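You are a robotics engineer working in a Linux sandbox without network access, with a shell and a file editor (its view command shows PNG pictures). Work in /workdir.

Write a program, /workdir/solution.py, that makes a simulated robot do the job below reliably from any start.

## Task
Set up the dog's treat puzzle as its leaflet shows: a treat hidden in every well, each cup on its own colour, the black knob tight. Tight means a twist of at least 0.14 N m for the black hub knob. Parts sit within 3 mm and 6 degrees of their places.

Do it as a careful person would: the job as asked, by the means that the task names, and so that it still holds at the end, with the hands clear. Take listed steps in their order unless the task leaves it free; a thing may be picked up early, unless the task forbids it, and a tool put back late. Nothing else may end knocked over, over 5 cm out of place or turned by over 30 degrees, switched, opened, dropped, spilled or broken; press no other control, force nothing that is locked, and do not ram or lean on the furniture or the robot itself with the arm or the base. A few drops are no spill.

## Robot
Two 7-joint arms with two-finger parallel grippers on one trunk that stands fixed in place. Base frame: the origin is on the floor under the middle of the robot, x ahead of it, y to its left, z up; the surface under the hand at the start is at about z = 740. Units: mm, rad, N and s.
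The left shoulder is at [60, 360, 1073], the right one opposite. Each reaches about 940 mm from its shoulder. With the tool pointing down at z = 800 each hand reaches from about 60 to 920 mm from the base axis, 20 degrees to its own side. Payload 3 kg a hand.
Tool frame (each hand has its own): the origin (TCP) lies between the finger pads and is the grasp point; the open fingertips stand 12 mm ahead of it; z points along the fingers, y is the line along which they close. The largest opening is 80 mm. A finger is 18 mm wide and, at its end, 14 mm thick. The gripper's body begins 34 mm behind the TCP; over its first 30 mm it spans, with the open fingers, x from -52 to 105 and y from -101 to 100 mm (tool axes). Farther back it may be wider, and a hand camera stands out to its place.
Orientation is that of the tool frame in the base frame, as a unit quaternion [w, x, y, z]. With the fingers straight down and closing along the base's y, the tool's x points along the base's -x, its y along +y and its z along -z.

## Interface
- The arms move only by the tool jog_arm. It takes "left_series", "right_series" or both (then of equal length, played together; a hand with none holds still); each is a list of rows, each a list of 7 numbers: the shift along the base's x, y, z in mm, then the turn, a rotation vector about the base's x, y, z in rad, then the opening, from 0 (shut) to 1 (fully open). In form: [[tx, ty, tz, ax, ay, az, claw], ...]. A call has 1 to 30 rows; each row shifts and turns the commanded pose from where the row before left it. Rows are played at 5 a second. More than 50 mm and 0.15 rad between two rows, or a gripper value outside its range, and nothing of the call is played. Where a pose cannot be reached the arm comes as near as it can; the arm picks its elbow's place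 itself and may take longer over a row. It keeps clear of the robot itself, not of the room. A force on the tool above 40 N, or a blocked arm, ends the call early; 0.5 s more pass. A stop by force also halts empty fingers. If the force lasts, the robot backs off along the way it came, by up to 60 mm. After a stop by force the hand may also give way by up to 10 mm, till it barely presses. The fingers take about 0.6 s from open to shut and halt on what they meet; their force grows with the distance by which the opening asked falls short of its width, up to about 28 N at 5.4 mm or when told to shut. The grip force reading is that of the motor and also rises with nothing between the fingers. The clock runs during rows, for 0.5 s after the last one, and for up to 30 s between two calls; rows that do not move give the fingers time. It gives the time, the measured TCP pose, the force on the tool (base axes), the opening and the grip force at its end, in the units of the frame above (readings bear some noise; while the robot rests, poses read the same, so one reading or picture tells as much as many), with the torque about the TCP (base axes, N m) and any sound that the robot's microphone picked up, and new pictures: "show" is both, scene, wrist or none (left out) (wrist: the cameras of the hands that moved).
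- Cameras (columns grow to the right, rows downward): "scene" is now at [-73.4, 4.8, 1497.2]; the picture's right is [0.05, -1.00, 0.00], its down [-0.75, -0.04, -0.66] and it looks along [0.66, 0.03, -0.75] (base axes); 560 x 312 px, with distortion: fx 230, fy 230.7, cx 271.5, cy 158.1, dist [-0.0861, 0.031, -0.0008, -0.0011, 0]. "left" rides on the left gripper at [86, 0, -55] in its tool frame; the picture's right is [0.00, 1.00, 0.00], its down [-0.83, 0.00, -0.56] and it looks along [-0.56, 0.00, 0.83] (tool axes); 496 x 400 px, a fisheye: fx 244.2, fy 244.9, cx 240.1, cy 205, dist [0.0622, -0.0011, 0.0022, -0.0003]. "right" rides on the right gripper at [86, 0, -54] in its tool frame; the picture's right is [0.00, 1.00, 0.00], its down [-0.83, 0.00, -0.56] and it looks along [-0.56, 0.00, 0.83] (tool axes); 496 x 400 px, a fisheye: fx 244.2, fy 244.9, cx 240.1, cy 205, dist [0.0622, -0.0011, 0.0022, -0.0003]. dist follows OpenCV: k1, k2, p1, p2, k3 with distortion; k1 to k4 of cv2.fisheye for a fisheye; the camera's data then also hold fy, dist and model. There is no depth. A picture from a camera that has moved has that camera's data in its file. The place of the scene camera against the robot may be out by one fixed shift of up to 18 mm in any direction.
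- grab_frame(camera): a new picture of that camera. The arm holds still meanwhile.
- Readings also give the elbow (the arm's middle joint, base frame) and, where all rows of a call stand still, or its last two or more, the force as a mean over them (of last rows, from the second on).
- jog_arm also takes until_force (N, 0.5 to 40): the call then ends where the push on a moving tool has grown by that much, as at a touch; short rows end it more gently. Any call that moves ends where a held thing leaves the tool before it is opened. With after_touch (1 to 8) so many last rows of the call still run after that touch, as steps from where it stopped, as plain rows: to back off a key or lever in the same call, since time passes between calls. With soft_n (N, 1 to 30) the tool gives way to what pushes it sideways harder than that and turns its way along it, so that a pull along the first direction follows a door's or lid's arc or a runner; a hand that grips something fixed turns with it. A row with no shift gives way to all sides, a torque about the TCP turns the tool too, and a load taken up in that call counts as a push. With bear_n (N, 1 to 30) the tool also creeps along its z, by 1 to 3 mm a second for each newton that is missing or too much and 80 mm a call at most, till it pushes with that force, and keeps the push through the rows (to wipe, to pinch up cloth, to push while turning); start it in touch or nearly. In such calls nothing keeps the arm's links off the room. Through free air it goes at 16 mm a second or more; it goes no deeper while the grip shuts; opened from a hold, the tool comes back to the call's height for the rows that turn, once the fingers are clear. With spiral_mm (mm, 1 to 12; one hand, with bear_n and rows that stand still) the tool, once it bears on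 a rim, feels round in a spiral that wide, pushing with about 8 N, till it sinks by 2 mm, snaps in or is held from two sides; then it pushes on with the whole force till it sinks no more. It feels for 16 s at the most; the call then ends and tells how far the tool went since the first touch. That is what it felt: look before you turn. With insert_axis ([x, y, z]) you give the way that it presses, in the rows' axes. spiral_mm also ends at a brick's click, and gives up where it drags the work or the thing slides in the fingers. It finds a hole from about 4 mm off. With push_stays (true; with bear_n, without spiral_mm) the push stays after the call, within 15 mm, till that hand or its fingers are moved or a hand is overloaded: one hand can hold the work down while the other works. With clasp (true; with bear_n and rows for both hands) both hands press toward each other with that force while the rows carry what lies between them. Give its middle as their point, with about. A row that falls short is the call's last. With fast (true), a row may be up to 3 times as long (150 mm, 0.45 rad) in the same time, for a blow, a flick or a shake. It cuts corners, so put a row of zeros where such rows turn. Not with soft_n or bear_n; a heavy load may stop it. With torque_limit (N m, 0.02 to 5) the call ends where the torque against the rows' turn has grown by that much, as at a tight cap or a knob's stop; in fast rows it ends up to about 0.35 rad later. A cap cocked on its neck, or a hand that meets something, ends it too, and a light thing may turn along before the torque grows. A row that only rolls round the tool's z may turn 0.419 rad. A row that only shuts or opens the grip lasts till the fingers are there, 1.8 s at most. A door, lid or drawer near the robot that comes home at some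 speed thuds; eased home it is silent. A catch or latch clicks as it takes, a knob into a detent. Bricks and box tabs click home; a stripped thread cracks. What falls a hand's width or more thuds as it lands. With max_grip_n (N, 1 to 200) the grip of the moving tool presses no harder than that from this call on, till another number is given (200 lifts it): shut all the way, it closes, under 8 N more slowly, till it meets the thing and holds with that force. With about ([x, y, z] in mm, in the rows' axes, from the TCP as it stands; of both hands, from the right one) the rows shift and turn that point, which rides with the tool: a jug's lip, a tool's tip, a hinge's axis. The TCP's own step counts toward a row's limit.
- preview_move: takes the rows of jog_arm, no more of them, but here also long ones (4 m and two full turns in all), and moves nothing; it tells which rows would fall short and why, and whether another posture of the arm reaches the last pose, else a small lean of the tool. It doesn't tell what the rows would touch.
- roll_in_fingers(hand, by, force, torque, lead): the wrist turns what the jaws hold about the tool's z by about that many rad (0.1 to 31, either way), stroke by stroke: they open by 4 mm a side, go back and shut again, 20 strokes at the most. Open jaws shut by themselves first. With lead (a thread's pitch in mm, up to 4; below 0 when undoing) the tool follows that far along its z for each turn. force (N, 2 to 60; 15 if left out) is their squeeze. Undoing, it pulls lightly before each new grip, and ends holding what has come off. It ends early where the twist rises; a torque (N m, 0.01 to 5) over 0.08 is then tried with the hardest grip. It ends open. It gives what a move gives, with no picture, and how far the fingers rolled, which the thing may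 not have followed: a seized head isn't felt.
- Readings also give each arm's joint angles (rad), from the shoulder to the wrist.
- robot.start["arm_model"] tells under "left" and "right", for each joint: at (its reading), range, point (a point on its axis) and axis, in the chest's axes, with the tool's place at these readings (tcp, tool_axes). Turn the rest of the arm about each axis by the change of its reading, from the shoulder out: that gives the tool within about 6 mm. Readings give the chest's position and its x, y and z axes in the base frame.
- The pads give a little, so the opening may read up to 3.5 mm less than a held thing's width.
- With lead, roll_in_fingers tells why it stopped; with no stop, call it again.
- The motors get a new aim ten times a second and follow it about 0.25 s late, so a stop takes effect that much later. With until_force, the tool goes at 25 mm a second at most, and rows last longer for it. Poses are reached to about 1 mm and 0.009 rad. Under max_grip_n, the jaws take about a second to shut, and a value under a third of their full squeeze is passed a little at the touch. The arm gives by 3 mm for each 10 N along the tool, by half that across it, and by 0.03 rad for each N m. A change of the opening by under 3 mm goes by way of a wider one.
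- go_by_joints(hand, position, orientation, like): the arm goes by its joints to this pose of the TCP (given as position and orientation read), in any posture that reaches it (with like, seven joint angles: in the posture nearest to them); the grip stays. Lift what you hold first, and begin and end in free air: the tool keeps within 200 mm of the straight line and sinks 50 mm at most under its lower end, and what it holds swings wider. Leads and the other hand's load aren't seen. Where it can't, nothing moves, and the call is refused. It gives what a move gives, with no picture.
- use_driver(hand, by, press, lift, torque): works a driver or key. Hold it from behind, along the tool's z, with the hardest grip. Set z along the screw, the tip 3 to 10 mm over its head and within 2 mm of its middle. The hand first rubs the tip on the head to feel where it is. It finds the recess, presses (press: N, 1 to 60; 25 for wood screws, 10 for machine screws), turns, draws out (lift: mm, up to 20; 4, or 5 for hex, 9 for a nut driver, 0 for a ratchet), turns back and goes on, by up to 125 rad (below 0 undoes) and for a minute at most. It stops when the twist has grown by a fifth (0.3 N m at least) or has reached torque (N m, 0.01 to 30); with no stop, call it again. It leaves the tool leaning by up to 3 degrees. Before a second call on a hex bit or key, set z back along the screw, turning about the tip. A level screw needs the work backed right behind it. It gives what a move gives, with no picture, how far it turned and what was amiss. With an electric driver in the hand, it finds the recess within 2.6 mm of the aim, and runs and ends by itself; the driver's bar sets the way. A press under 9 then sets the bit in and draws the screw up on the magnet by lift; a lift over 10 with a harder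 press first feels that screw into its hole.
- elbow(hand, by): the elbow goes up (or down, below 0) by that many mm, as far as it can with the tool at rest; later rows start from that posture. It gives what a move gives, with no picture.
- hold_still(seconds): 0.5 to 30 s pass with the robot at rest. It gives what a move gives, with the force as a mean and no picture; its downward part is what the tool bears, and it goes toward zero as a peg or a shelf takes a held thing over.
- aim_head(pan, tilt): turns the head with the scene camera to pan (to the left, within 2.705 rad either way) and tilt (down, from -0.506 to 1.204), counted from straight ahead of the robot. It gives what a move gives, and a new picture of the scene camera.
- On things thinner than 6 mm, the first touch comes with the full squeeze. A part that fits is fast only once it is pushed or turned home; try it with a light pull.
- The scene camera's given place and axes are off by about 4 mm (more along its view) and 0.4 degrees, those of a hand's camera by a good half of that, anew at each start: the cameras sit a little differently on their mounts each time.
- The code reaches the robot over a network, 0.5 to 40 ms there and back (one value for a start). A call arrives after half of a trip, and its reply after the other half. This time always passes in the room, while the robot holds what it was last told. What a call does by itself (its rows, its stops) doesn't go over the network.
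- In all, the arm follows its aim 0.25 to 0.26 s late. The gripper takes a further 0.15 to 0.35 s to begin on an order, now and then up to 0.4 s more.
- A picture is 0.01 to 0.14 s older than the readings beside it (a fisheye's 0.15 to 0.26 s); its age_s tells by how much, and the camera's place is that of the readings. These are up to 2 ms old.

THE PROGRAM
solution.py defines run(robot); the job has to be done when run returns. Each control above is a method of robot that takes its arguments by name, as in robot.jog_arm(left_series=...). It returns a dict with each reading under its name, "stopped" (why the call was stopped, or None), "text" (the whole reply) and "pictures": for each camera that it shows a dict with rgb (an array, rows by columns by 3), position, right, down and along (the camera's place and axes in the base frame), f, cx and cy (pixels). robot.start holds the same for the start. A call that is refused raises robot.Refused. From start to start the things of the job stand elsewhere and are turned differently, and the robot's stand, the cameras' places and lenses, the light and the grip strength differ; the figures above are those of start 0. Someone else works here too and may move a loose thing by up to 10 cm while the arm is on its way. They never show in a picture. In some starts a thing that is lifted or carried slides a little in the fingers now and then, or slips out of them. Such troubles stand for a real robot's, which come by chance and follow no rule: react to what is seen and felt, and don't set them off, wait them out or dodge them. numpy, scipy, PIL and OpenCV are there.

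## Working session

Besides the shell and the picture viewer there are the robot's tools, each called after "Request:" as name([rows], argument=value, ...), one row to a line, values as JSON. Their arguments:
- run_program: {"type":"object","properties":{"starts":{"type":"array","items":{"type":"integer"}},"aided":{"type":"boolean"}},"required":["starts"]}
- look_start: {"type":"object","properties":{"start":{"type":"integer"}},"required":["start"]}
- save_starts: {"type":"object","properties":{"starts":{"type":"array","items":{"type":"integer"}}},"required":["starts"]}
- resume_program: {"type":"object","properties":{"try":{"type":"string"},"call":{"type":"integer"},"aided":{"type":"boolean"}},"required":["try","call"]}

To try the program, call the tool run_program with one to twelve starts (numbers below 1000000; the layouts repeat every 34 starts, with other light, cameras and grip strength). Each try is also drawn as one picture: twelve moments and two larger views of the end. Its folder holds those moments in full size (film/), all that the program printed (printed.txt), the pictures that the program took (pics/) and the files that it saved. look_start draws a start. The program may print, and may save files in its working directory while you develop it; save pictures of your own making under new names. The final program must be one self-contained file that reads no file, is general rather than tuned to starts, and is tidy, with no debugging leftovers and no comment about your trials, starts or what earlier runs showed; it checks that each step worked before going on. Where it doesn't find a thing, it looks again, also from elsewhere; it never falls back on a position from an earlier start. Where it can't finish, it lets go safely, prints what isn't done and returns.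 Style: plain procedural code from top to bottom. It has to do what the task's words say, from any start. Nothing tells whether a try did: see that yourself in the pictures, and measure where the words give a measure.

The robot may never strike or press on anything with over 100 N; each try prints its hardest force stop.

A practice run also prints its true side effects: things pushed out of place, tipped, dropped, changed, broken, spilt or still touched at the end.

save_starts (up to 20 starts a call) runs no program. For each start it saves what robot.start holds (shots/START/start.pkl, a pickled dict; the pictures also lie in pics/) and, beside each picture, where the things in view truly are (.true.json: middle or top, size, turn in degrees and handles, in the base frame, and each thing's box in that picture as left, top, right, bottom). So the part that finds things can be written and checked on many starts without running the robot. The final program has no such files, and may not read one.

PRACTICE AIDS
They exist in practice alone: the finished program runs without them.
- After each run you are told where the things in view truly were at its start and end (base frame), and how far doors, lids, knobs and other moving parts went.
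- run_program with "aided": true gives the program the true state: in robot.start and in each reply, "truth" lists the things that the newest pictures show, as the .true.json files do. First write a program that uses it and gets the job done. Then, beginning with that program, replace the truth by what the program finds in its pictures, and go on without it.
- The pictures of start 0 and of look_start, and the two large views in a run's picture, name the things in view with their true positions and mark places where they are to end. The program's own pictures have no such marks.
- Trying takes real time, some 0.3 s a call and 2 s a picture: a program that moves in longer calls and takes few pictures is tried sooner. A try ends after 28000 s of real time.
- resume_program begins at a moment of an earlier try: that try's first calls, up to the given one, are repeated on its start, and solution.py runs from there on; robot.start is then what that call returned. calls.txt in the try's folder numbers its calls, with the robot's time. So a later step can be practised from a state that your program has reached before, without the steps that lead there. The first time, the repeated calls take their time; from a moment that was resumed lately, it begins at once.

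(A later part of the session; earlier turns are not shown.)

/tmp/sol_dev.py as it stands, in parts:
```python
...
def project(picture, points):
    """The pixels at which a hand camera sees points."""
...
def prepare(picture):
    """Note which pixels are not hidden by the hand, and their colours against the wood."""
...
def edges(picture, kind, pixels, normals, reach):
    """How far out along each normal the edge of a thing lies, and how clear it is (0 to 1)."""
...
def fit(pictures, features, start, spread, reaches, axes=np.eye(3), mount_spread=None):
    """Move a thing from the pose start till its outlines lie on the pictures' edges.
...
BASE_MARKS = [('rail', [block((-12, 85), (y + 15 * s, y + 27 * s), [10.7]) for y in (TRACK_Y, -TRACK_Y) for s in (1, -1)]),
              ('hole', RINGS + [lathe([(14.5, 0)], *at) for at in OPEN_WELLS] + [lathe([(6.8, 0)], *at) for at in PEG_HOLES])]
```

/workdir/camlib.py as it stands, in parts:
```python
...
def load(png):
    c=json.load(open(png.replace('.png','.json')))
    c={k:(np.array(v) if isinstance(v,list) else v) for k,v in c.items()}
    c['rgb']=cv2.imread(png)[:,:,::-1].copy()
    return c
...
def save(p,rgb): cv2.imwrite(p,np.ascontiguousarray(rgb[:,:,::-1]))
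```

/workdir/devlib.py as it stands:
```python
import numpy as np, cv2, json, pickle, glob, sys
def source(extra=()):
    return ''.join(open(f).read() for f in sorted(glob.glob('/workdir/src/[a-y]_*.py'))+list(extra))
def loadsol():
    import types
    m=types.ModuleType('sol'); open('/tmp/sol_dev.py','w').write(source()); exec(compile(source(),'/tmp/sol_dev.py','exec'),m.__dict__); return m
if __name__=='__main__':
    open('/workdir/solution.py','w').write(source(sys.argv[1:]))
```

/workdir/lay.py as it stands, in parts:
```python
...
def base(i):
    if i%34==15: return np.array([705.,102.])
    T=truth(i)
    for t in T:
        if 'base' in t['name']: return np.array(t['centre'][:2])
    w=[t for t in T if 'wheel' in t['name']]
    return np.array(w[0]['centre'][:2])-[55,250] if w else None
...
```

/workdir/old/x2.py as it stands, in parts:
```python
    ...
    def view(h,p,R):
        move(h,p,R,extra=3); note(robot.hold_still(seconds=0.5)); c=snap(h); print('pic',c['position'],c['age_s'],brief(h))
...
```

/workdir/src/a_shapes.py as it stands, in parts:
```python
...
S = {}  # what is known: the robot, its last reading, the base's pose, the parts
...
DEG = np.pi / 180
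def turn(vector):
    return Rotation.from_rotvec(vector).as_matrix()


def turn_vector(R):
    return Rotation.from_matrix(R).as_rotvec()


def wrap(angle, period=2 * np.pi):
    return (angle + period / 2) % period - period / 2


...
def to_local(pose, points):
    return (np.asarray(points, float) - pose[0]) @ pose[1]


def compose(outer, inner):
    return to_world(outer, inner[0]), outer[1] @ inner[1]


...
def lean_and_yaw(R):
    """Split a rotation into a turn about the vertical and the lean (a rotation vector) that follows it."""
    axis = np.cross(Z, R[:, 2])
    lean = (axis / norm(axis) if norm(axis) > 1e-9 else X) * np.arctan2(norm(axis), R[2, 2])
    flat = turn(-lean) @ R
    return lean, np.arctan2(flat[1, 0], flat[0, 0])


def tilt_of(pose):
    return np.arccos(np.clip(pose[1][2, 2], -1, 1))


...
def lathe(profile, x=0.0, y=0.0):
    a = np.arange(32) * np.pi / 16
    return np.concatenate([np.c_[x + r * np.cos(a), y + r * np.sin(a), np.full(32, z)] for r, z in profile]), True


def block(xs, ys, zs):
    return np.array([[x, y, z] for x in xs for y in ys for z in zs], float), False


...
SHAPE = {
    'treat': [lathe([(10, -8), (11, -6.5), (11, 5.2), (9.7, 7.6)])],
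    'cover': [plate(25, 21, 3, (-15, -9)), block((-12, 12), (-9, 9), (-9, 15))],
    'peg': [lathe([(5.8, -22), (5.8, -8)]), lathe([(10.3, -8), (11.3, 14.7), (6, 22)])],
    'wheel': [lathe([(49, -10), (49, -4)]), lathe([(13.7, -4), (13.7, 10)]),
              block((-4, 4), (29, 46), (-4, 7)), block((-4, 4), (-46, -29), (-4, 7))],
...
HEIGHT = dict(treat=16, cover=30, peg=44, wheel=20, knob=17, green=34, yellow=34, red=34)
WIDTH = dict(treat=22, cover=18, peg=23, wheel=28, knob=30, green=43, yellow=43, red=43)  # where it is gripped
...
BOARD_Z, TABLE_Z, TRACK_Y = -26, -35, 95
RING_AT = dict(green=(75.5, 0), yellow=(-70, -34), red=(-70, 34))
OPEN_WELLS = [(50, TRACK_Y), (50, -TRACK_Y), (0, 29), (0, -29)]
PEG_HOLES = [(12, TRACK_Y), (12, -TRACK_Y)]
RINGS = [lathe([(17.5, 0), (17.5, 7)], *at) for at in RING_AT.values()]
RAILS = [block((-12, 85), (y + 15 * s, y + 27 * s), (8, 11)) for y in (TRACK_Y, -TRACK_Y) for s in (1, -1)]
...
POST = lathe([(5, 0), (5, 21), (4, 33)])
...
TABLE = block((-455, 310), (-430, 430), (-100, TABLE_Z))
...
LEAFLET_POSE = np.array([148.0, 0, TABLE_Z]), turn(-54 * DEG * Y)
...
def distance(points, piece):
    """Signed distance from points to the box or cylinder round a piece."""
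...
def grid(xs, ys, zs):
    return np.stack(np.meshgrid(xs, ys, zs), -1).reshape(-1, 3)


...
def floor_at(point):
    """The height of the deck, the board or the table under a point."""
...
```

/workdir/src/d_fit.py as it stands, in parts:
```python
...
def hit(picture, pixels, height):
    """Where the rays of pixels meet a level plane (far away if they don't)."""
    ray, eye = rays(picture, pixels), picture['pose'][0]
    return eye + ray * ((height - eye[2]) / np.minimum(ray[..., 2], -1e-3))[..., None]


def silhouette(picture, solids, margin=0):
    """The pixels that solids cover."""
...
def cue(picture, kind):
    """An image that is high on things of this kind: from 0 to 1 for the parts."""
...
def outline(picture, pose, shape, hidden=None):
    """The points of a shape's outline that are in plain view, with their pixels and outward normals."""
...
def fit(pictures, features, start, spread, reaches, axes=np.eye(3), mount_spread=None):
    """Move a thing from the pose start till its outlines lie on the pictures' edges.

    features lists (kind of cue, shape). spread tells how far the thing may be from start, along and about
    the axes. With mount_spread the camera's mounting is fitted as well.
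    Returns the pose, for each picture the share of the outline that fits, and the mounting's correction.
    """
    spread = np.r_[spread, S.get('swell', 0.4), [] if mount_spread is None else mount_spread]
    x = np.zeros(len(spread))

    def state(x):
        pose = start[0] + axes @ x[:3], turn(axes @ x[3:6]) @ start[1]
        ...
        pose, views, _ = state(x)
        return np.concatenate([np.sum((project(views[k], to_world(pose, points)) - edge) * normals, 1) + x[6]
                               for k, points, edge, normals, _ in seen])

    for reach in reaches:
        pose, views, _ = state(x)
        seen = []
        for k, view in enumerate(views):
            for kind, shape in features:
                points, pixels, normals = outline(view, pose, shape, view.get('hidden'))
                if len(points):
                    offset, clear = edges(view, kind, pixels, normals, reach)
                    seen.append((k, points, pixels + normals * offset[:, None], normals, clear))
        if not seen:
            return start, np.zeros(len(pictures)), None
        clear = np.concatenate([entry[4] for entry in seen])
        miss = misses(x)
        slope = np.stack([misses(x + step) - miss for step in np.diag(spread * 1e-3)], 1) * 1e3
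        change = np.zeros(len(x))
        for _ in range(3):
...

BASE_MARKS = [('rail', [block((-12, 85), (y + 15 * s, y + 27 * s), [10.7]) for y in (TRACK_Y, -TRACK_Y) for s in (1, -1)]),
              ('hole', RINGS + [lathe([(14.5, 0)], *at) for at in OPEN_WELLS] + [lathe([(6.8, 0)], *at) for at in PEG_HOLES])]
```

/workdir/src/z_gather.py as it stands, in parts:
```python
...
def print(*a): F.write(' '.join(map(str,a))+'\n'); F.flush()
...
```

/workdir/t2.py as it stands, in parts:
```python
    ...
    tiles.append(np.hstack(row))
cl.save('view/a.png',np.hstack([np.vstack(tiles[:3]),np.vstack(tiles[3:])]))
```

```bash
cd /workdir; cat > t4.py <<'E'
from devlib import *; from lay import base
import time
s=loadsol(); np.set_printoptions(precision=2,suppress=True,linewidth=190)
cal=pickle.load(open('data/cal.pkl','rb')); PP={}; RES={}
names=['rail%d'%k for k in range(4)]+['G','Y','R','wL','wR','cL','cR','hL','hR']
pieces=[('rail',p) for p in s.BASE_MARKS[0][1]]+[('hole',p) for p in s.BASE_MARKS[1][1]]
for n in (69,70,73,83,95,101):
    L=pickle.load(open(f'data/g{n}.pkl','rb')); b=np.r_[base(n%34),775]; s.S['wood']={}; B=(b,np.eye(3)); s.S['bench']=s.S['base']=B
    for h in s.HANDS:
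        P=[p for p in L if p['tag'] in('cal','survey') and p['hand']==h][:8]
        for p in P: s.prepare(p)
        _,q,m=s.fit(P,s.BASE_MARKS,B,[1e-4]*3+[1e-7]*3,(8,5,3,2,2),mount_spread=[3]*3+[.01]*3)
        V=[dict(p,pose=s.compose(p['pose'],m)) for p in P]; D=[]
        for k,p in enumerate(V):
            b2,_,_=s.fit([p],s.BASE_MARKS,B,[3,3,1e-3,1e-7,1e-7,1e-7],(2,2)); d=b2[0]-b
            mv=p['tool'][0]-V[k-1]['tool'][0]; D.append(np.round(d[:2],1).tolist())
        print(n,h[0],m[0],np.degrees(s.turn_vector(m[1])),D)
        for nm,(kind,pc) in zip(names,pieces):
            if nm in('wL','wR'): continue
            mid=pc[0].mean(0); b2,q,_=s.fit(V[:6],[(kind,[(pc[0]-mid,pc[1])])],(b+mid,np.eye(3)),[3,3,3,1e-7,1e-7,1e-7],(2,2)); RES.setdefault(nm,[]).append(np.r_[b2[0]-b-mid,q.mean()])
for k,v in RES.items(): print(k,np.mean(v,0),np.std(v,0))
E
python3 t4.py
```

```text
69 l [ 4.98 -1.47 -4.51] [ 0.22 -0.14  0.05] [[0.6, 0.1], [0.3, 1.1], [0.4, 0.4], [0.1, 0.1], [-0.7, 0.1], [-0.2, 0.7], [-0.1, 0.3], [-0.9, -0.1]]
69 r [ 3.85  0.88 -1.33] [ 0.08  0.11 -0.08] [[0.3, 0.1], [0.8, 0.8], [0.5, 0.3], [-0.1, -0.0], [0.4, 0.2], [1.0, 0.4], [0.9, 0.4], [0.1, -0.2]]
70 l [-0.15 -0.48  1.56] [-0.17  0.35 -0.15] [[-1.0, -0.3], [-1.1, 0.3], [-1.2, -0.4], [-0.9, 0.2], [-0.9, -0.1], [-0.6, -0.3], [-0.4, -0.4], [-1.2, -0.2]]
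70 r [-0.34 -1.56 -3.44] [-0.53  0.1  -0.06] [[0.5, 0.4], [-0.5, 0.3], [-0.6, -0.1], [-0.4, 0.4], [0.0, 0.2], [0.4, 0.3], [0.1, 0.2], [-0.7, -0.5]]
73 l [ 0.92  0.34 -2.71] [-0.21  0.27 -0.19] [[-0.0, 0.7], [-0.5, -1.1], [-0.7, -0.9], [-0.4, -0.2], [0.2, -0.2], [0.1, -0.7], [0.1, -0.7], [-0.1, -0.5]]
73 r [-0.1  -0.5   3.73] [-0.34  0.3  -0.31] [[-0.9, -0.2], [-0.2, -0.1], [-0.1, 0.2], [-0.5, -0.3], [-0.3, 0.2], [-0.7, 0.0], [-0.3, 0.1], [-0.5, -0.0]]
83 l [-0.86  1.98  1.32] [-0.11  0.01 -0.01] [[-1.1, -0.3], [-0.8, -0.0], [-0.7, -0.1], [-0.5, 0.2], [-1.0, -0.8], [-0.4, 0.1], [-0.8, -0.1], [-0.9, 0.5]]
83 r [ 0.74  0.7  -6.41] [ 0.02 -0.07  0.01] [[-0.9, 0.1], [0.7, 0.6], [-1.0, 0.7], [-0.2, -0.1], [-0.3, 0.2], [-0.3, 0.9], [-0.7, 0.3], [-1.8, -0.3]]
95 l [2.99 1.21 0.73] [-0.03 -0.26  0.07] [[0.3, 0.3], [0.5, 1.0], [-0.0, -0.1], [0.1, 0.4], [-0.9, 0.1], [-0.9, 0.4], [-0.1, 0.6], [-1.1, -0.9]]
95 r [ 2.46  1.62 -0.98] [-0.18  0.13 -0.31] [[-0.8, 0.6], [-0.3, -0.1], [0.1, -0.0], [-0.2, 0.0], [0.0, 0.1], [0.2, 0.1], [-0.1, 0.2], [-0.0, -0.0]]
101 l [-0.4   0.19  5.75] [-0.03 -0.03 -0.04] [[-0.2, 0.1], [0.9, 0.1], [0.4, 0.4], [0.2, -0.2], [0.3, 0.0], [0.4, 0.2], [0.4, 0.1], [0.2, -0.2]]
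101 r [ 0.87  0.69 -3.76] [0.05 0.2  0.12] [[0.0, 0.3], [0.5, -0.5], [0.2, -0.5], [0.2, -0.3], [-0.5, -0.0], [-0.4, -0.6], [-0.2, -0.5], [-0.8, 0.3]]
rail0 [-0.16  0.19 -0.05  0.91] [0.54 0.63 0.66 0.05]
rail1 [-0.16  0.15 -0.07  0.94] [0.48 0.45 0.58 0.02]
rail2 [-0.24  0.07 -0.01  0.93] [0.38 0.45 0.44 0.03]
rail3 [-0.22  0.14  0.21  0.91] [0.41 0.5  0.33 0.04]
G [-0.54  0.25  0.01  0.68] [0.6  0.23 0.33 0.03]
Y [ 0.32  0.08 -1.28  0.63] [0.54 0.21 0.97 0.03]
R [0.46 0.15 0.09 0.74] [0.53 0.53 0.55 0.04]
cL [-0.09  0.14  0.24  0.95] [0.46 0.41 0.55 0.02]
cR [-0.13  0.16  0.2   0.94] [0.42 0.5  0.52 0.02]
hL [-0.08  0.15  0.25  0.81] [0.53 0.5  0.66 0.11]
hR [-0.16  0.17  0.19  0.83] [0.42 0.65 0.65 0.09]
```

```bash
cd /workdir; python3 - <<'E'
s=open('src/a_shapes.py').read()
s=s.replace("green=(75.5, 0), yellow=(-70, -34), red=(-70, 34)","green=(75, 0), yellow=(-69.6, -34), red=(-69.6, 34)")
open('src/a_shapes.py','w').write(s)
s=open('src/d_fit.py').read()
s=s.replace("""            for kind, shape in features:
                points, pixels, normals = outline(view, pose, shape, view.get('hidden'))
                if len(points):
""","""            for kind, shape, sign in features:
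                points, pixels, normals = outline(view, pose, shape, view.get('hidden'))
                normals = normals * sign
                if len(points):
""")
s=s.replace("features lists (kind of cue, shape).","features lists (kind of cue, shape, 1 or -1 for a gap in the thing).")
s=s[:s.index('BASE_MARKS')]+'''BASE_MARKS = [
    ('rail', [block((-12, 85), (y + 15 * s, y + 27 * s), [10.7]) for y in (TRACK_Y, -TRACK_Y) for s in (1, -1)], 1),
    ('hole', RINGS + [lathe([(14.5, 0)], *at) for at in OPEN_WELLS] + [lathe([(6.8, 0)], *at) for at in PEG_HOLES], 1)]
MARKS = {kind: [(kind, shape, 1)] for kind, shape in SHAPE.items()}
MARKS['wheel'].append(('wheel', [lathe([(12.3, -7)], x) for x in (29, -29)], -1))
'''
open('src/d_fit.py','w').write(s)
E
cat > src/e_find.py <<'E'


# ---------------------------------------------------------------- finding the parts

AREA = dict(treat=(130, 900), cover=(900, 4500), peg=(170, 1400), wheel=(3000, 11000), knob=(250, 1400),
            green=(600, 3000), yellow=(600, 3000), red=(600, 3000))  # of a part's patch in a picture, in mm2
FIXED = 1e-4


def in_view(picture, point, radius):
    """Whether a ball lies wholly in the free part of a picture."""
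    ring = point + radius * grid([-0.7, 0.7], [-0.7, 0.7], [0]) @ picture['pose'][1].T
    at = np.round(project(picture, np.vstack([ring, point]))).astype(int)
    inside = np.all(at >= 0) and np.all(at < picture['free'].shape[::-1])
    return bool(inside and picture['free'][at[:, 1], at[:, 0]].all())


def spots(picture, kind):
    """The rough places of the patches in a picture that may be parts of this kind."""
    mask = (cue(picture, kind) > 0.5) & picture['free']
    alike = [(part['pose'], piece) for part in S['parts'] if part['set'] and part['kind'] == kind
             for piece in SHAPE[kind]] + [(compose(S['bench'], LEAFLET_POSE), block((0, 315), (-211, 211), [0]))]
    if kind == 'peg':
        alike += [(S['base'], piece) for piece in RAILS + [POST]]
    mask = (mask & ~silhouette(picture, alike, 2)).astype(np.uint8)
    mask = cv2.morphologyEx(cv2.morphologyEx(mask, cv2.MORPH_CLOSE, np.ones((3, 3))), cv2.MORPH_OPEN, np.ones((4, 4)))
    count, _, stats, middles = cv2.connectedComponentsWithStats(mask)
    found = []
    for area, middle in zip(stats[1:, 4], middles[1:]):
        for level in (0, BOARD_Z, TABLE_Z):
            point = hit(picture, middle, S['bench'][0][2] + level + HEIGHT[kind] / 2)
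            if floor_at(point) > S['bench'][0][2] + level - 4:
                break
        area = area * (norm(point - picture['pose'][0]) / picture['f']) ** 2
        on_table = distance(to_local(S['bench'], point) * [1, 1, 0] - 50 * Z, TABLE) < 12
        if on_table and AREA[kind][0] < area < 2 * AREA[kind][1]:
            found.append(point)
    return found


def attitudes(kind):
    """Ways in which a part may stand, and ways in which it may lean or lie."""
    yaws = np.arange(4) * np.pi / 4 if kind in ('cover', 'wheel') else [0]
    standing = [turn(Z * yaw) for yaw in yaws]
    tilts = dict(treat=(45, 90), peg=(88,), wheel=(180,), cover=(90, 180)).get(kind, (35, 90, 180))
    fallen = [turn(Z * way * np.pi / 3) @ turn(Y * tilt * DEG) for tilt in tilts
              for way in range(3 if tilt == 180 or (kind, tilt) == ('treat', 90) else 6)]
    return standing, fallen


def stand(kind, pictures, point, R):
    """Fit a part that stands upright on whatever is under it."""
    for reaches in ((9, 6, 4), (3, 2, 2)):
        point = np.array([*point[:2], floor_at(point) + HEIGHT[kind] / 2])
        spin = 0.5 if kind in ('cover', 'wheel') else FIXED
        (point, R), shares, _ = fit(pictures, MARKS[kind], (point, R), [10, 10, 0.5, FIXED, FIXED, spin], reaches)
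    return (point, R), shares


def measure(kind, pictures, point):
    """The pose of a part near a point, and for each picture the share of its outline that fits."""
    standing, fallen = attitudes(kind)
    pose, shares = max((stand(kind, pictures, point, R) for R in standing), key=lambda found: found[1].mean())
    if len(pictures) > 1 or shares.mean() < 0.7:
        free = [10, 10, 10 if len(pictures) > 1 else 3] + [0.4] * 3
        starts = [pose] + [(point, R) for R in standing + (fallen if shares.mean() < 0.88 else [])]
        tries = [fit(pictures, MARKS[kind], start, free, (9, 6, 4, 3)) for start in starts]
        tries = sorted(tries, key=lambda found: -found[1].mean())[:3]
        other, better, _ = max((fit(pictures, MARKS[kind], found[0], free, (3, 2, 2)) for found in tries),
                               key=lambda found: found[1].mean())
        if better.mean() > shares.mean() + (0.03 if tilt_of(other) > 7 * DEG else 0.1):
            pose, shares = other, better
    return pose, shares


def crossing(pictures, points):
    """The point nearest to the lines from each picture's camera through its point."""
    A, b = 0.01 * np.eye(3), 0.01 * np.mean(points, 0)
    for picture, point in zip(pictures, points):
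        ray = (point - picture['pose'][0]) / norm(point - picture['pose'][0])
        across = np.eye(3) - np.outer(ray, ray)
        A, b = A + across, b + across @ point
    return np.linalg.solve(A, b)


def find_parts(pictures, middle, radius, kinds=SHAPE):
    """The loose parts that the pictures show within radius of middle."""
    parts = []
    for kind in kinds:
        seen = [(k, point) for k, picture in enumerate(pictures) for point in spots(picture, kind)
                if norm((point - middle)[:2]) < radius and in_view(picture, point, WIDTH[kind] / 2)]
        while seen:
            group = {}
            for k, point in sorted(seen, key=lambda entry: norm(entry[1] - seen[0][1])):
                if k not in group and norm(point - seen[0][1]) < 8 + 0.7 * WIDTH[kind]:
                    group[k] = point
            seen = [(k, point) for k, point in seen if group.get(k) is not point]
            best = sorted(group, key=lambda k: norm(pictures[k]['pose'][0] - group[k]))[:3]
            views = [pictures[k] for k in best]
            pose, shares = measure(kind, views, crossing(views, [group[k] for k in best]))
            if shares.mean() > 0.45:
                parts.append(dict(kind=kind, pose=pose, share=shares.min(), views=views, set=False))
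    parts.sort(key=lambda part: -part['share'] - 0.1 * len(part['views']))
    return [part for k, part in enumerate(parts) if all(norm(part['pose'][0] - p['pose'][0]) > 16 for p in parts[:k])]
E
cat > t5.py <<'E'
from devlib import *; from lay import base
import time, os, camlib as cl
s=loadsol(); np.set_printoptions(precision=1,suppress=True,linewidth=190)
def kind_of(name):
    w=name.split(); return w[0] if w[-1]=='cup' else w[-1]
def dataset(n):
    L=pickle.load(open(f'data/g{n}.pkl','rb')); b=np.r_[base(n%34),775]; s.S.update(wood={},parts=[]); B=(b,np.eye(3)); s.S['bench']=s.S['base']=B
    f=f'data/m{n}.pkl'
    if not os.path.exists(f):
        M={}
        for h in s.HANDS:
            P=[p for p in L if p['tag'] in('cal','survey') and p['hand']==h][:8]
            for p in P: s.prepare(p)
            B2,q,m=s.fit(P,s.BASE_MARKS,B,[10,10,5,1e-6,1e-6,.05],(8,5,3,2,2),mount_spread=[3]*3+[.006]*3); M[h]=(B2,m)
            print(n,h,B2[0]-b,np.degrees(s.lean_and_yaw(B2[1])[1]).round(2))
        pickle.dump(M,open(f,'wb'))
    M=pickle.load(open(f,'rb'))
    for p in L: p['pose']=s.compose(p['pose'],M[p['hand']][1])
    return L,M
def crop(p,kind,pose,size=150,z=3):
    c=s.project(p,pose[0]); A=np.array([[z,0,size/2-c[0]*z],[0,z,size/2-c[1]*z]],float)
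    im=cv2.warpAffine(p['rgb'],A,(size,size),flags=cv2.INTER_CUBIC)
    for _,sh,_ in s.MARKS[kind]:
        for q in s.outline(p,pose,sh)[1]: cv2.circle(im,tuple(int(v) for v in (q*z+A[:,2]).round()),0,(0,255,255),-1)
    return im
def sheet(T,name,w=12):
    T=T+[T[0]*0]*(-len(T)%w); cl.save(name,np.vstack([np.hstack(T[i:i+w]) for i in range(0,len(T),w)]))
ALL=(69,70,73,75,77,82,83,90,95,96,100,101)
if __name__=='__main__':
    for a in sys.argv[1:]: exec(a)
    E={}; bad=[]; t0=time.time()
    for n in ALL:
        L,M=dataset(n); C=[p for p in L if p['tag']=='close']; G={}
        for p in C: G.setdefault(id(p['extra']),[]).append(p)
        for P in G.values():
            t=P[0]['extra']; k=kind_of(t['name']); P=P[:2]
            t=min([u for u in P[-1]['truth'] if u['name']==t['name']] or [t],key=lambda u:np.linalg.norm(np.subtract(u['centre'],t['centre']))); c=np.array(t['centre'])
            s.S['bench']=s.S['base']=M[P[0]['hand']][0]
            for p in P: s.prepare(p)
            F=s.find_parts(P,c,30,[k])
            if not F: print(n,k,c,'NOT FOUND',[s.spots(p,k) for p in P]); bad+=[crop(p,k,(c,np.eye(3)),160,2) for p in P]; continue
            f=min(F,key=lambda f:np.linalg.norm(f['pose'][0]-c)); e=f['pose'][0]-c; tl=np.degrees(s.tilt_of(f['pose'])); 
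            if k=='treat': tl=min(tl,180-tl)
            dy=s.wrap(np.degrees(s.lean_and_yaw(f['pose'][1])[1])-t['yaw']-90,180) if k in('cover','wheel') else 0
            E.setdefault((k if k not in('red','green') else 'rg',t['tilt']>3),[]).append([*e,tl-t['tilt'],dy,f['share']])
            if np.linalg.norm(e)>2.2 or abs(tl-t['tilt'])>5 or abs(dy)>4 or f['share']<.6 or len(f['views'])<2:
                print(n,k,c,e,'tilt',t['tilt'],round(tl),'dy',round(dy),'q',f['share'].round(2),len(f['views'])); bad+=[crop(p,k,f['pose'],160,2) for p in P]
    np.set_printoptions(precision=2)
    for k,v in sorted(E.items()): print(k,len(v),np.median(v,0),np.std(v,0))
    if bad: sheet(bad,'view/a.png')
    print(time.time()-t0)
E
python3 t5.py
```

```text
69 left [-0.1  0.6 -0.1] 0.11
69 right [0.6 0.4 0.6] 0.03
69 cover [402.  80. 755.] [-0.5  0.5 -0.1] tilt 0 0 dy 0 q 0.53 2
69 cover [585. 297. 764.] [ 0.3  0.5 -0.4] tilt 0 0 dy 1 q 0.47 2
69 knob [ 462. -128.  757.] [1.3 0.2 1.1] tilt 0 0 dy 0 q 0.86 1
70 left [-1.  -0.2  1. ] -0.06
70 right [-0.   0.4 -1. ] -0.06
70 red [539. -17. 766.] [-0.   1.5 -1. ] tilt 0 0 dy 0 q 0.41 2
70 peg [ 828. -363.  762.] [ 0.2 -1.4 -0.9] tilt 0 0 dy 0 q 0.87 1
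70 knob [ 845. -207.  756.] [-1.4  1.5 -7.9] tilt 36 161 dy 0 q 0.72 2
73 left [-0.2 -0.7  0.7] -0.06
73 right [-0.6 -0.1  0.6] 0.11
73 cover [328. 112. 755.] [ -1.7  -1.1 -21.7] tilt 0 172 dy -33 q 0.59 2
73 knob [ 783. -233.  757.] [ 0.2  0.5 -6.4] tilt 0 176 dy 0 q 0.84 2
75 left [ 0.2 -0.5 -0.2] -0.03
75 right [-0.6 -0.6 -0.2] -0.07
75 cover [805. 238. 761.] [ 1.2 -1.4 -2.3] tilt 13 11 dy 1 q 0.47 2
75 knob [ 469. -355.  757.] [-0.8 -0.   0.2] tilt 0 0 dy 0 q 0.87 1
75 yellow [ 852. -384.  757.] [-0.5  0.2  0.2] tilt 0 0 dy 0 q 0.59 2
77 left [-0.8 -0.4  0.7] 0.1
77 right [-0.  -0.   0.9] -0.02
77 cover [545. 349. 761.] [ 0.5 -1.2 -1.3] tilt 13 12 dy 1 q 0.57 2
77 knob [545. -65. 749.] [ 0.4  0.7 -5.3] tilt 0 178 dy 0 q 0.75 2
77 treat [595. 101. 757.] [-0.7  0.5 -0.7] tilt 0 70 dy 0 q 0.74 2
82 left [ 0.5 -0.3 -0.5] 0.23
82 right [ 0.  -1.2 -0.5] -0.05
82 cover [488. 221. 760.] [-0.5 -0.2 -3.5] tilt 11 13 dy 0 q 0.55 2
82 cover [503. 322. 762.] [  7.2   1.1 -24.8] tilt 17 166 dy -77 q 0.67 2
82 knob [500. -70. 754.] [ 2.   0.2 -5. ] tilt 26 19 dy 0 q 0.53 2
82 green [ 910. -262.  757.] [-2.1 -5.1 -0.5] tilt 0 0 dy 0 q 0.39 2
82 peg [ 871. -210.  751.] [ 1.3 -0.9 -0.5] tilt 87 94 dy 0 q 0.78 2
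83 left [-0.8 -0.2 -0.2] 0.08
83 right [-0.5  0.5  1.1] -0.05
83 cover [635. 397. 764.] [ -1.3   0.1 -21. ] tilt 0 176 dy -6 q 0.58 2
90 left [-0.2  0.4 -0.2] 0.13
90 right [0.  0.5 1.1] 0.06
90 wheel [710. 202. 759.] [-0.1  0.2 -2.6] tilt 0 0 dy 0 q 0.74 2
95 left [-0.4  0.7  0.1] 0.12
95 right [-0.   0.1  0.1] -0.0
95 treat [498. 142. 751.] [ 1.1  1.  -2.5] tilt 90 85 dy 0 q 0.74 2
95 cover [635. 397. 764.] [ -1.7   0.6 -20.9] tilt 0 173 dy 2 q 0.64 2
95 green [ 857. -230.  762.] [ 1.4  0.6 -1.7] tilt 15 15 dy 0 q 0.9 2
96 left [-0.  -0.2 -0.1] 0.09
96 right [ 0.6 -0.8  1.5] 0.02
96 cover [473. 274. 755.] [ 0.8 -0.4 -0.2] tilt 0 0 dy 0 q 0.55 2
96 cover [535. 354. 759.] [ 1.4  0.3 -1.8] tilt 11 10 dy 0 q 0.73 2
96 knob [550. -52. 754.] NOT FOUND [[array([552.6, -33.6, 750. ])], [array([552.2, -45.4, 750. ])]]
96 red [ 820. -103.  766.] [0.1 0.3 1.2] tilt 0 0 dy 0 q 0.49 2
100 left [-0.3 -1.  -2.1] 0.09
100 right [-1.  -0.4 -1.6] -0.15
100 treat [497. 249. 751.] [-0.3  0.1 -3. ] tilt 90 89 dy 0 q 0.74 2
100 treat [500.  67. 752.] [-0.2 -1.4 -2.9] tilt 34 36 dy 0 q 0.91 2
100 cover [635. 217. 764.] [-0.2 -2.1 -5.3] tilt 0 2 dy -1 q 0.6 2
100 cover [635. 297. 764.] [-0.3 -1.4 -2.6] tilt 0 0 dy 0 q 0.8 2
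100 wheel [760. 252. 759.] [-0.7 -0.7 -2.4] tilt 0 0 dy 0 q 0.77 2
100 red [427. -46. 757.] [-1.5 -0.4 -1.8] tilt 0 0 dy 0 q 0.88 2
100 treat [500. -37. 752.] [-1.7 -0.1 -1.8] tilt 34 33 dy 0 q 0.79 2
100 treat [545. -92. 757.] [-1.2  0.3 -2.1] tilt 0 0 dy 0 q 0.73 2
100 yellow [ 770. -278.  766.] [-0.9 -0.5 -2.2] tilt 0 0 dy 0 q 0.71 2
101 left [ 0.4  0.  -0.8] 0.11
101 right [ 0.  -0.4 -0.8] -0.17
101 cover [486. 128. 760.] [ 1.2  0.8 -2.7] tilt 10 9 dy 1 q 0.76 2
101 cover [494. 210. 761.] [ 0.6  1.7 -2.7] tilt 13 14 dy 0 q 0.69 2
101 knob [ 461. -117.  749.] [ 0.4  1.2 -7.7] tilt 0 177 dy 0 q 0.82 2
101 peg [ 838. -414.  771.] [ 0.8 -0.  -0.8] tilt 0 0 dy 0 q 0.93 1
101 peg [ 953. -307.  762.] [ 2.  -1.2 -0.7] tilt 0 0 dy 0 q 0.97 1
('cover', False) 16 [-0.38  0.02 -0.68  0.   -0.09  0.67] [ 0.67  0.83  8.03 67.5   8.08  0.1 ]
('cover', True) 8 [ 0.9   0.04 -2.48 -0.02  0.42  0.68] [ 2.32  1.04  7.59 49.4  25.55  0.1 ]
('knob', False) 8 [ 0.32  0.36 -0.56  0.    0.    0.85] [ 0.77  0.35  3.38 85.7   0.    0.04]
('knob', True) 3 [ 0.63  0.49 -5.03 -2.23  0.    0.72] [ 1.41  0.52  3.13 61.31  0.    0.1 ]
('peg', False) 21 [ 0.14 -0.02  0.28  0.    0.    0.83] [0.8  0.8  1.   0.   0.   0.08]
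('peg', True) 3 [-0.04  1.62 -0.53 -1.1   0.    0.78] [0.66 1.21 0.36 4.23 0.   0.02]
('rg', False) 21 [-0.02 -0.2  -0.35  0.    0.    0.85] [0.71 1.2  1.   0.29 0.   0.16]
('rg', True) 3 [-0.44  0.63 -0.57 -2.62  0.    0.8 ] [0.9  0.29 0.67 1.53 0.   0.06]
('treat', False) 36 [-0.06 -0.03 -0.33  0.    0.    0.93] [ 0.55  0.44  0.83 11.49  0.    0.08]
('treat', True) 11 [-0.19  0.13 -1.84 -0.83  0.    0.84] [0.67 0.6  0.97 1.65 0.   0.05]
('wheel', False) 11 [ 0.14 -0.07 -0.97  0.   -0.02  0.73] [0.5  0.57 1.11 0.09 0.31 0.04]
('wheel', True) 1 [-0.73 -1.02 -1.17  0.1  -0.74  0.78] [0. 0. 0. 0. 0. 0.]
('yellow', False) 10 [0.24 0.22 0.13 0.   0.   0.75] [0.65 0.78 1.02 0.   0.   0.1 ]
('yellow', True) 2 [ 0.4  -0.45 -0.14 -0.48  0.    0.71] [0.07 0.53 1.29 0.13 0.   0.  ]
161.247891664505
```

View /workdir/view/a.png

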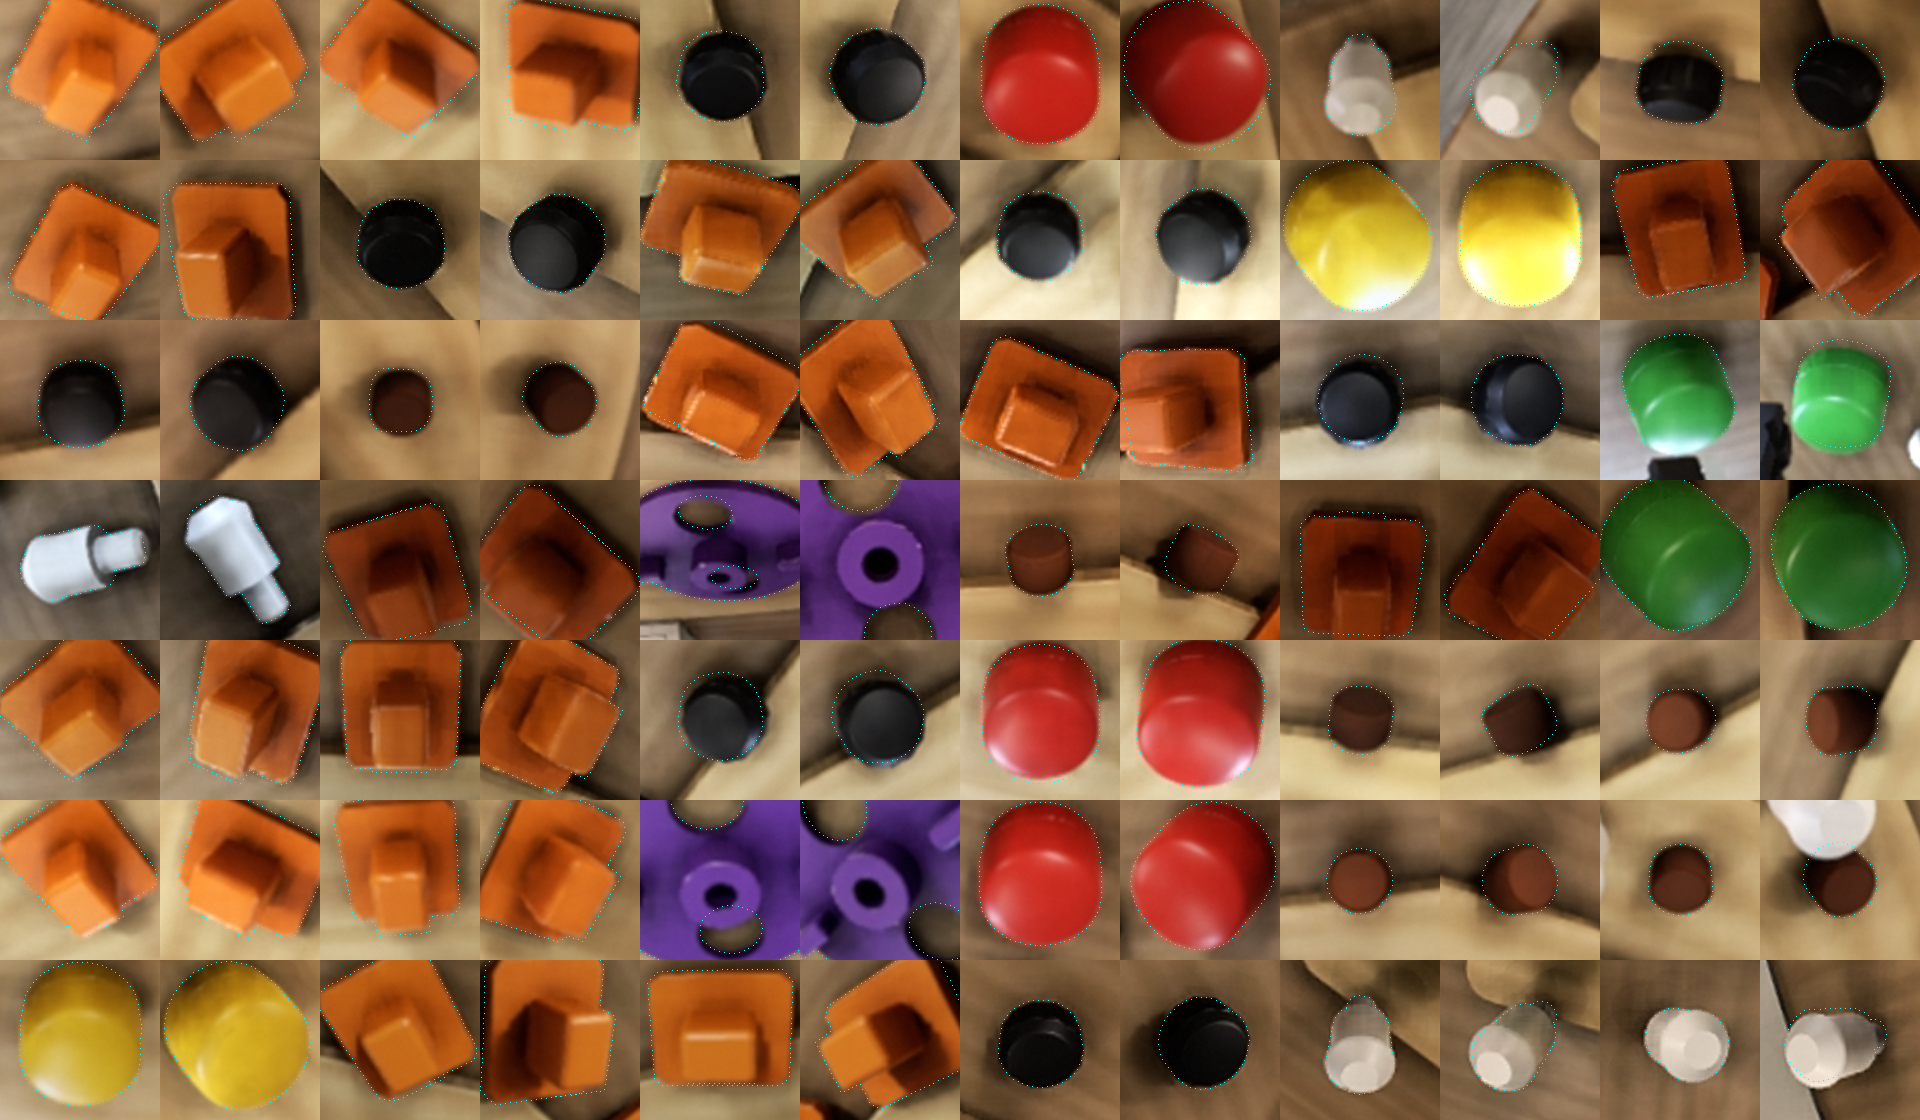

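```bash
cd /workdir; cat > t6.py <<'E'
from t5 import *
T=[]
for n,k,c in ((69,'cover',(585,297,764)),(70,'red',(539,-17,766)),(77,'knob',(545,-65,749)),(75,'yellow',(852,-384,757)),(101,'peg',(953,-307,762)),(90,'wheel',(710,202,759))):
    L,M=dataset(n); P=[p for p in L if p['tag']=='close' and np.linalg.norm(np.subtract(p['extra']['centre'],c))<5][:2]
    s.S['bench']=s.S['base']=M[P[0]['hand']][0]
    for p in P: s.prepare(p)
    pose,q=max((s.stand(k,P,np.array(c,float),R) for R in s.attitudes(k)[0]),key=lambda f:f[1].mean()); print(k,q)
    p=P[1]; z=2.6 if k=='wheel' else 4.2; size=480; cc=s.project(p,pose[0]); A=np.array([[z,0,size/2-cc[0]*z],[0,z,size/2-cc[1]*z]],float)
    im=cv2.warpAffine(p['rgb'],A,(size,size),flags=cv2.INTER_CUBIC); cu=cv2.warpAffine(np.repeat((s.cue(p,k)*255).astype(np.uint8)[...,None],3,2),A,(size,size))
    _,px,nn=s.outline(p,pose,s.SHAPE[k]); o,cl_=s.edges(p,k,px,nn,2)
    for I in (im,cu):
        for a,b,w in zip(px,px+nn*o[:,None],cl_):
            cv2.circle(I,tuple(int(v) for v in (a*z+A[:,2]).round()),1,(0,200,255),-1); cv2.circle(I,tuple(int(v) for v in (b*z+A[:,2]).round()),1,(0,255,0) if w>.7 else (255,0,255),-1)
    T+=[im,cu]
sheet(T,'view/a.png',4)
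E
python3 t6.py
```

```text
cover [0.5 0.5]
red [1.  0.4]
knob [0.8 0.7]
yellow [0.7 0.6]
peg [0.7 0.6]
wheel [0.5 0.8]
```

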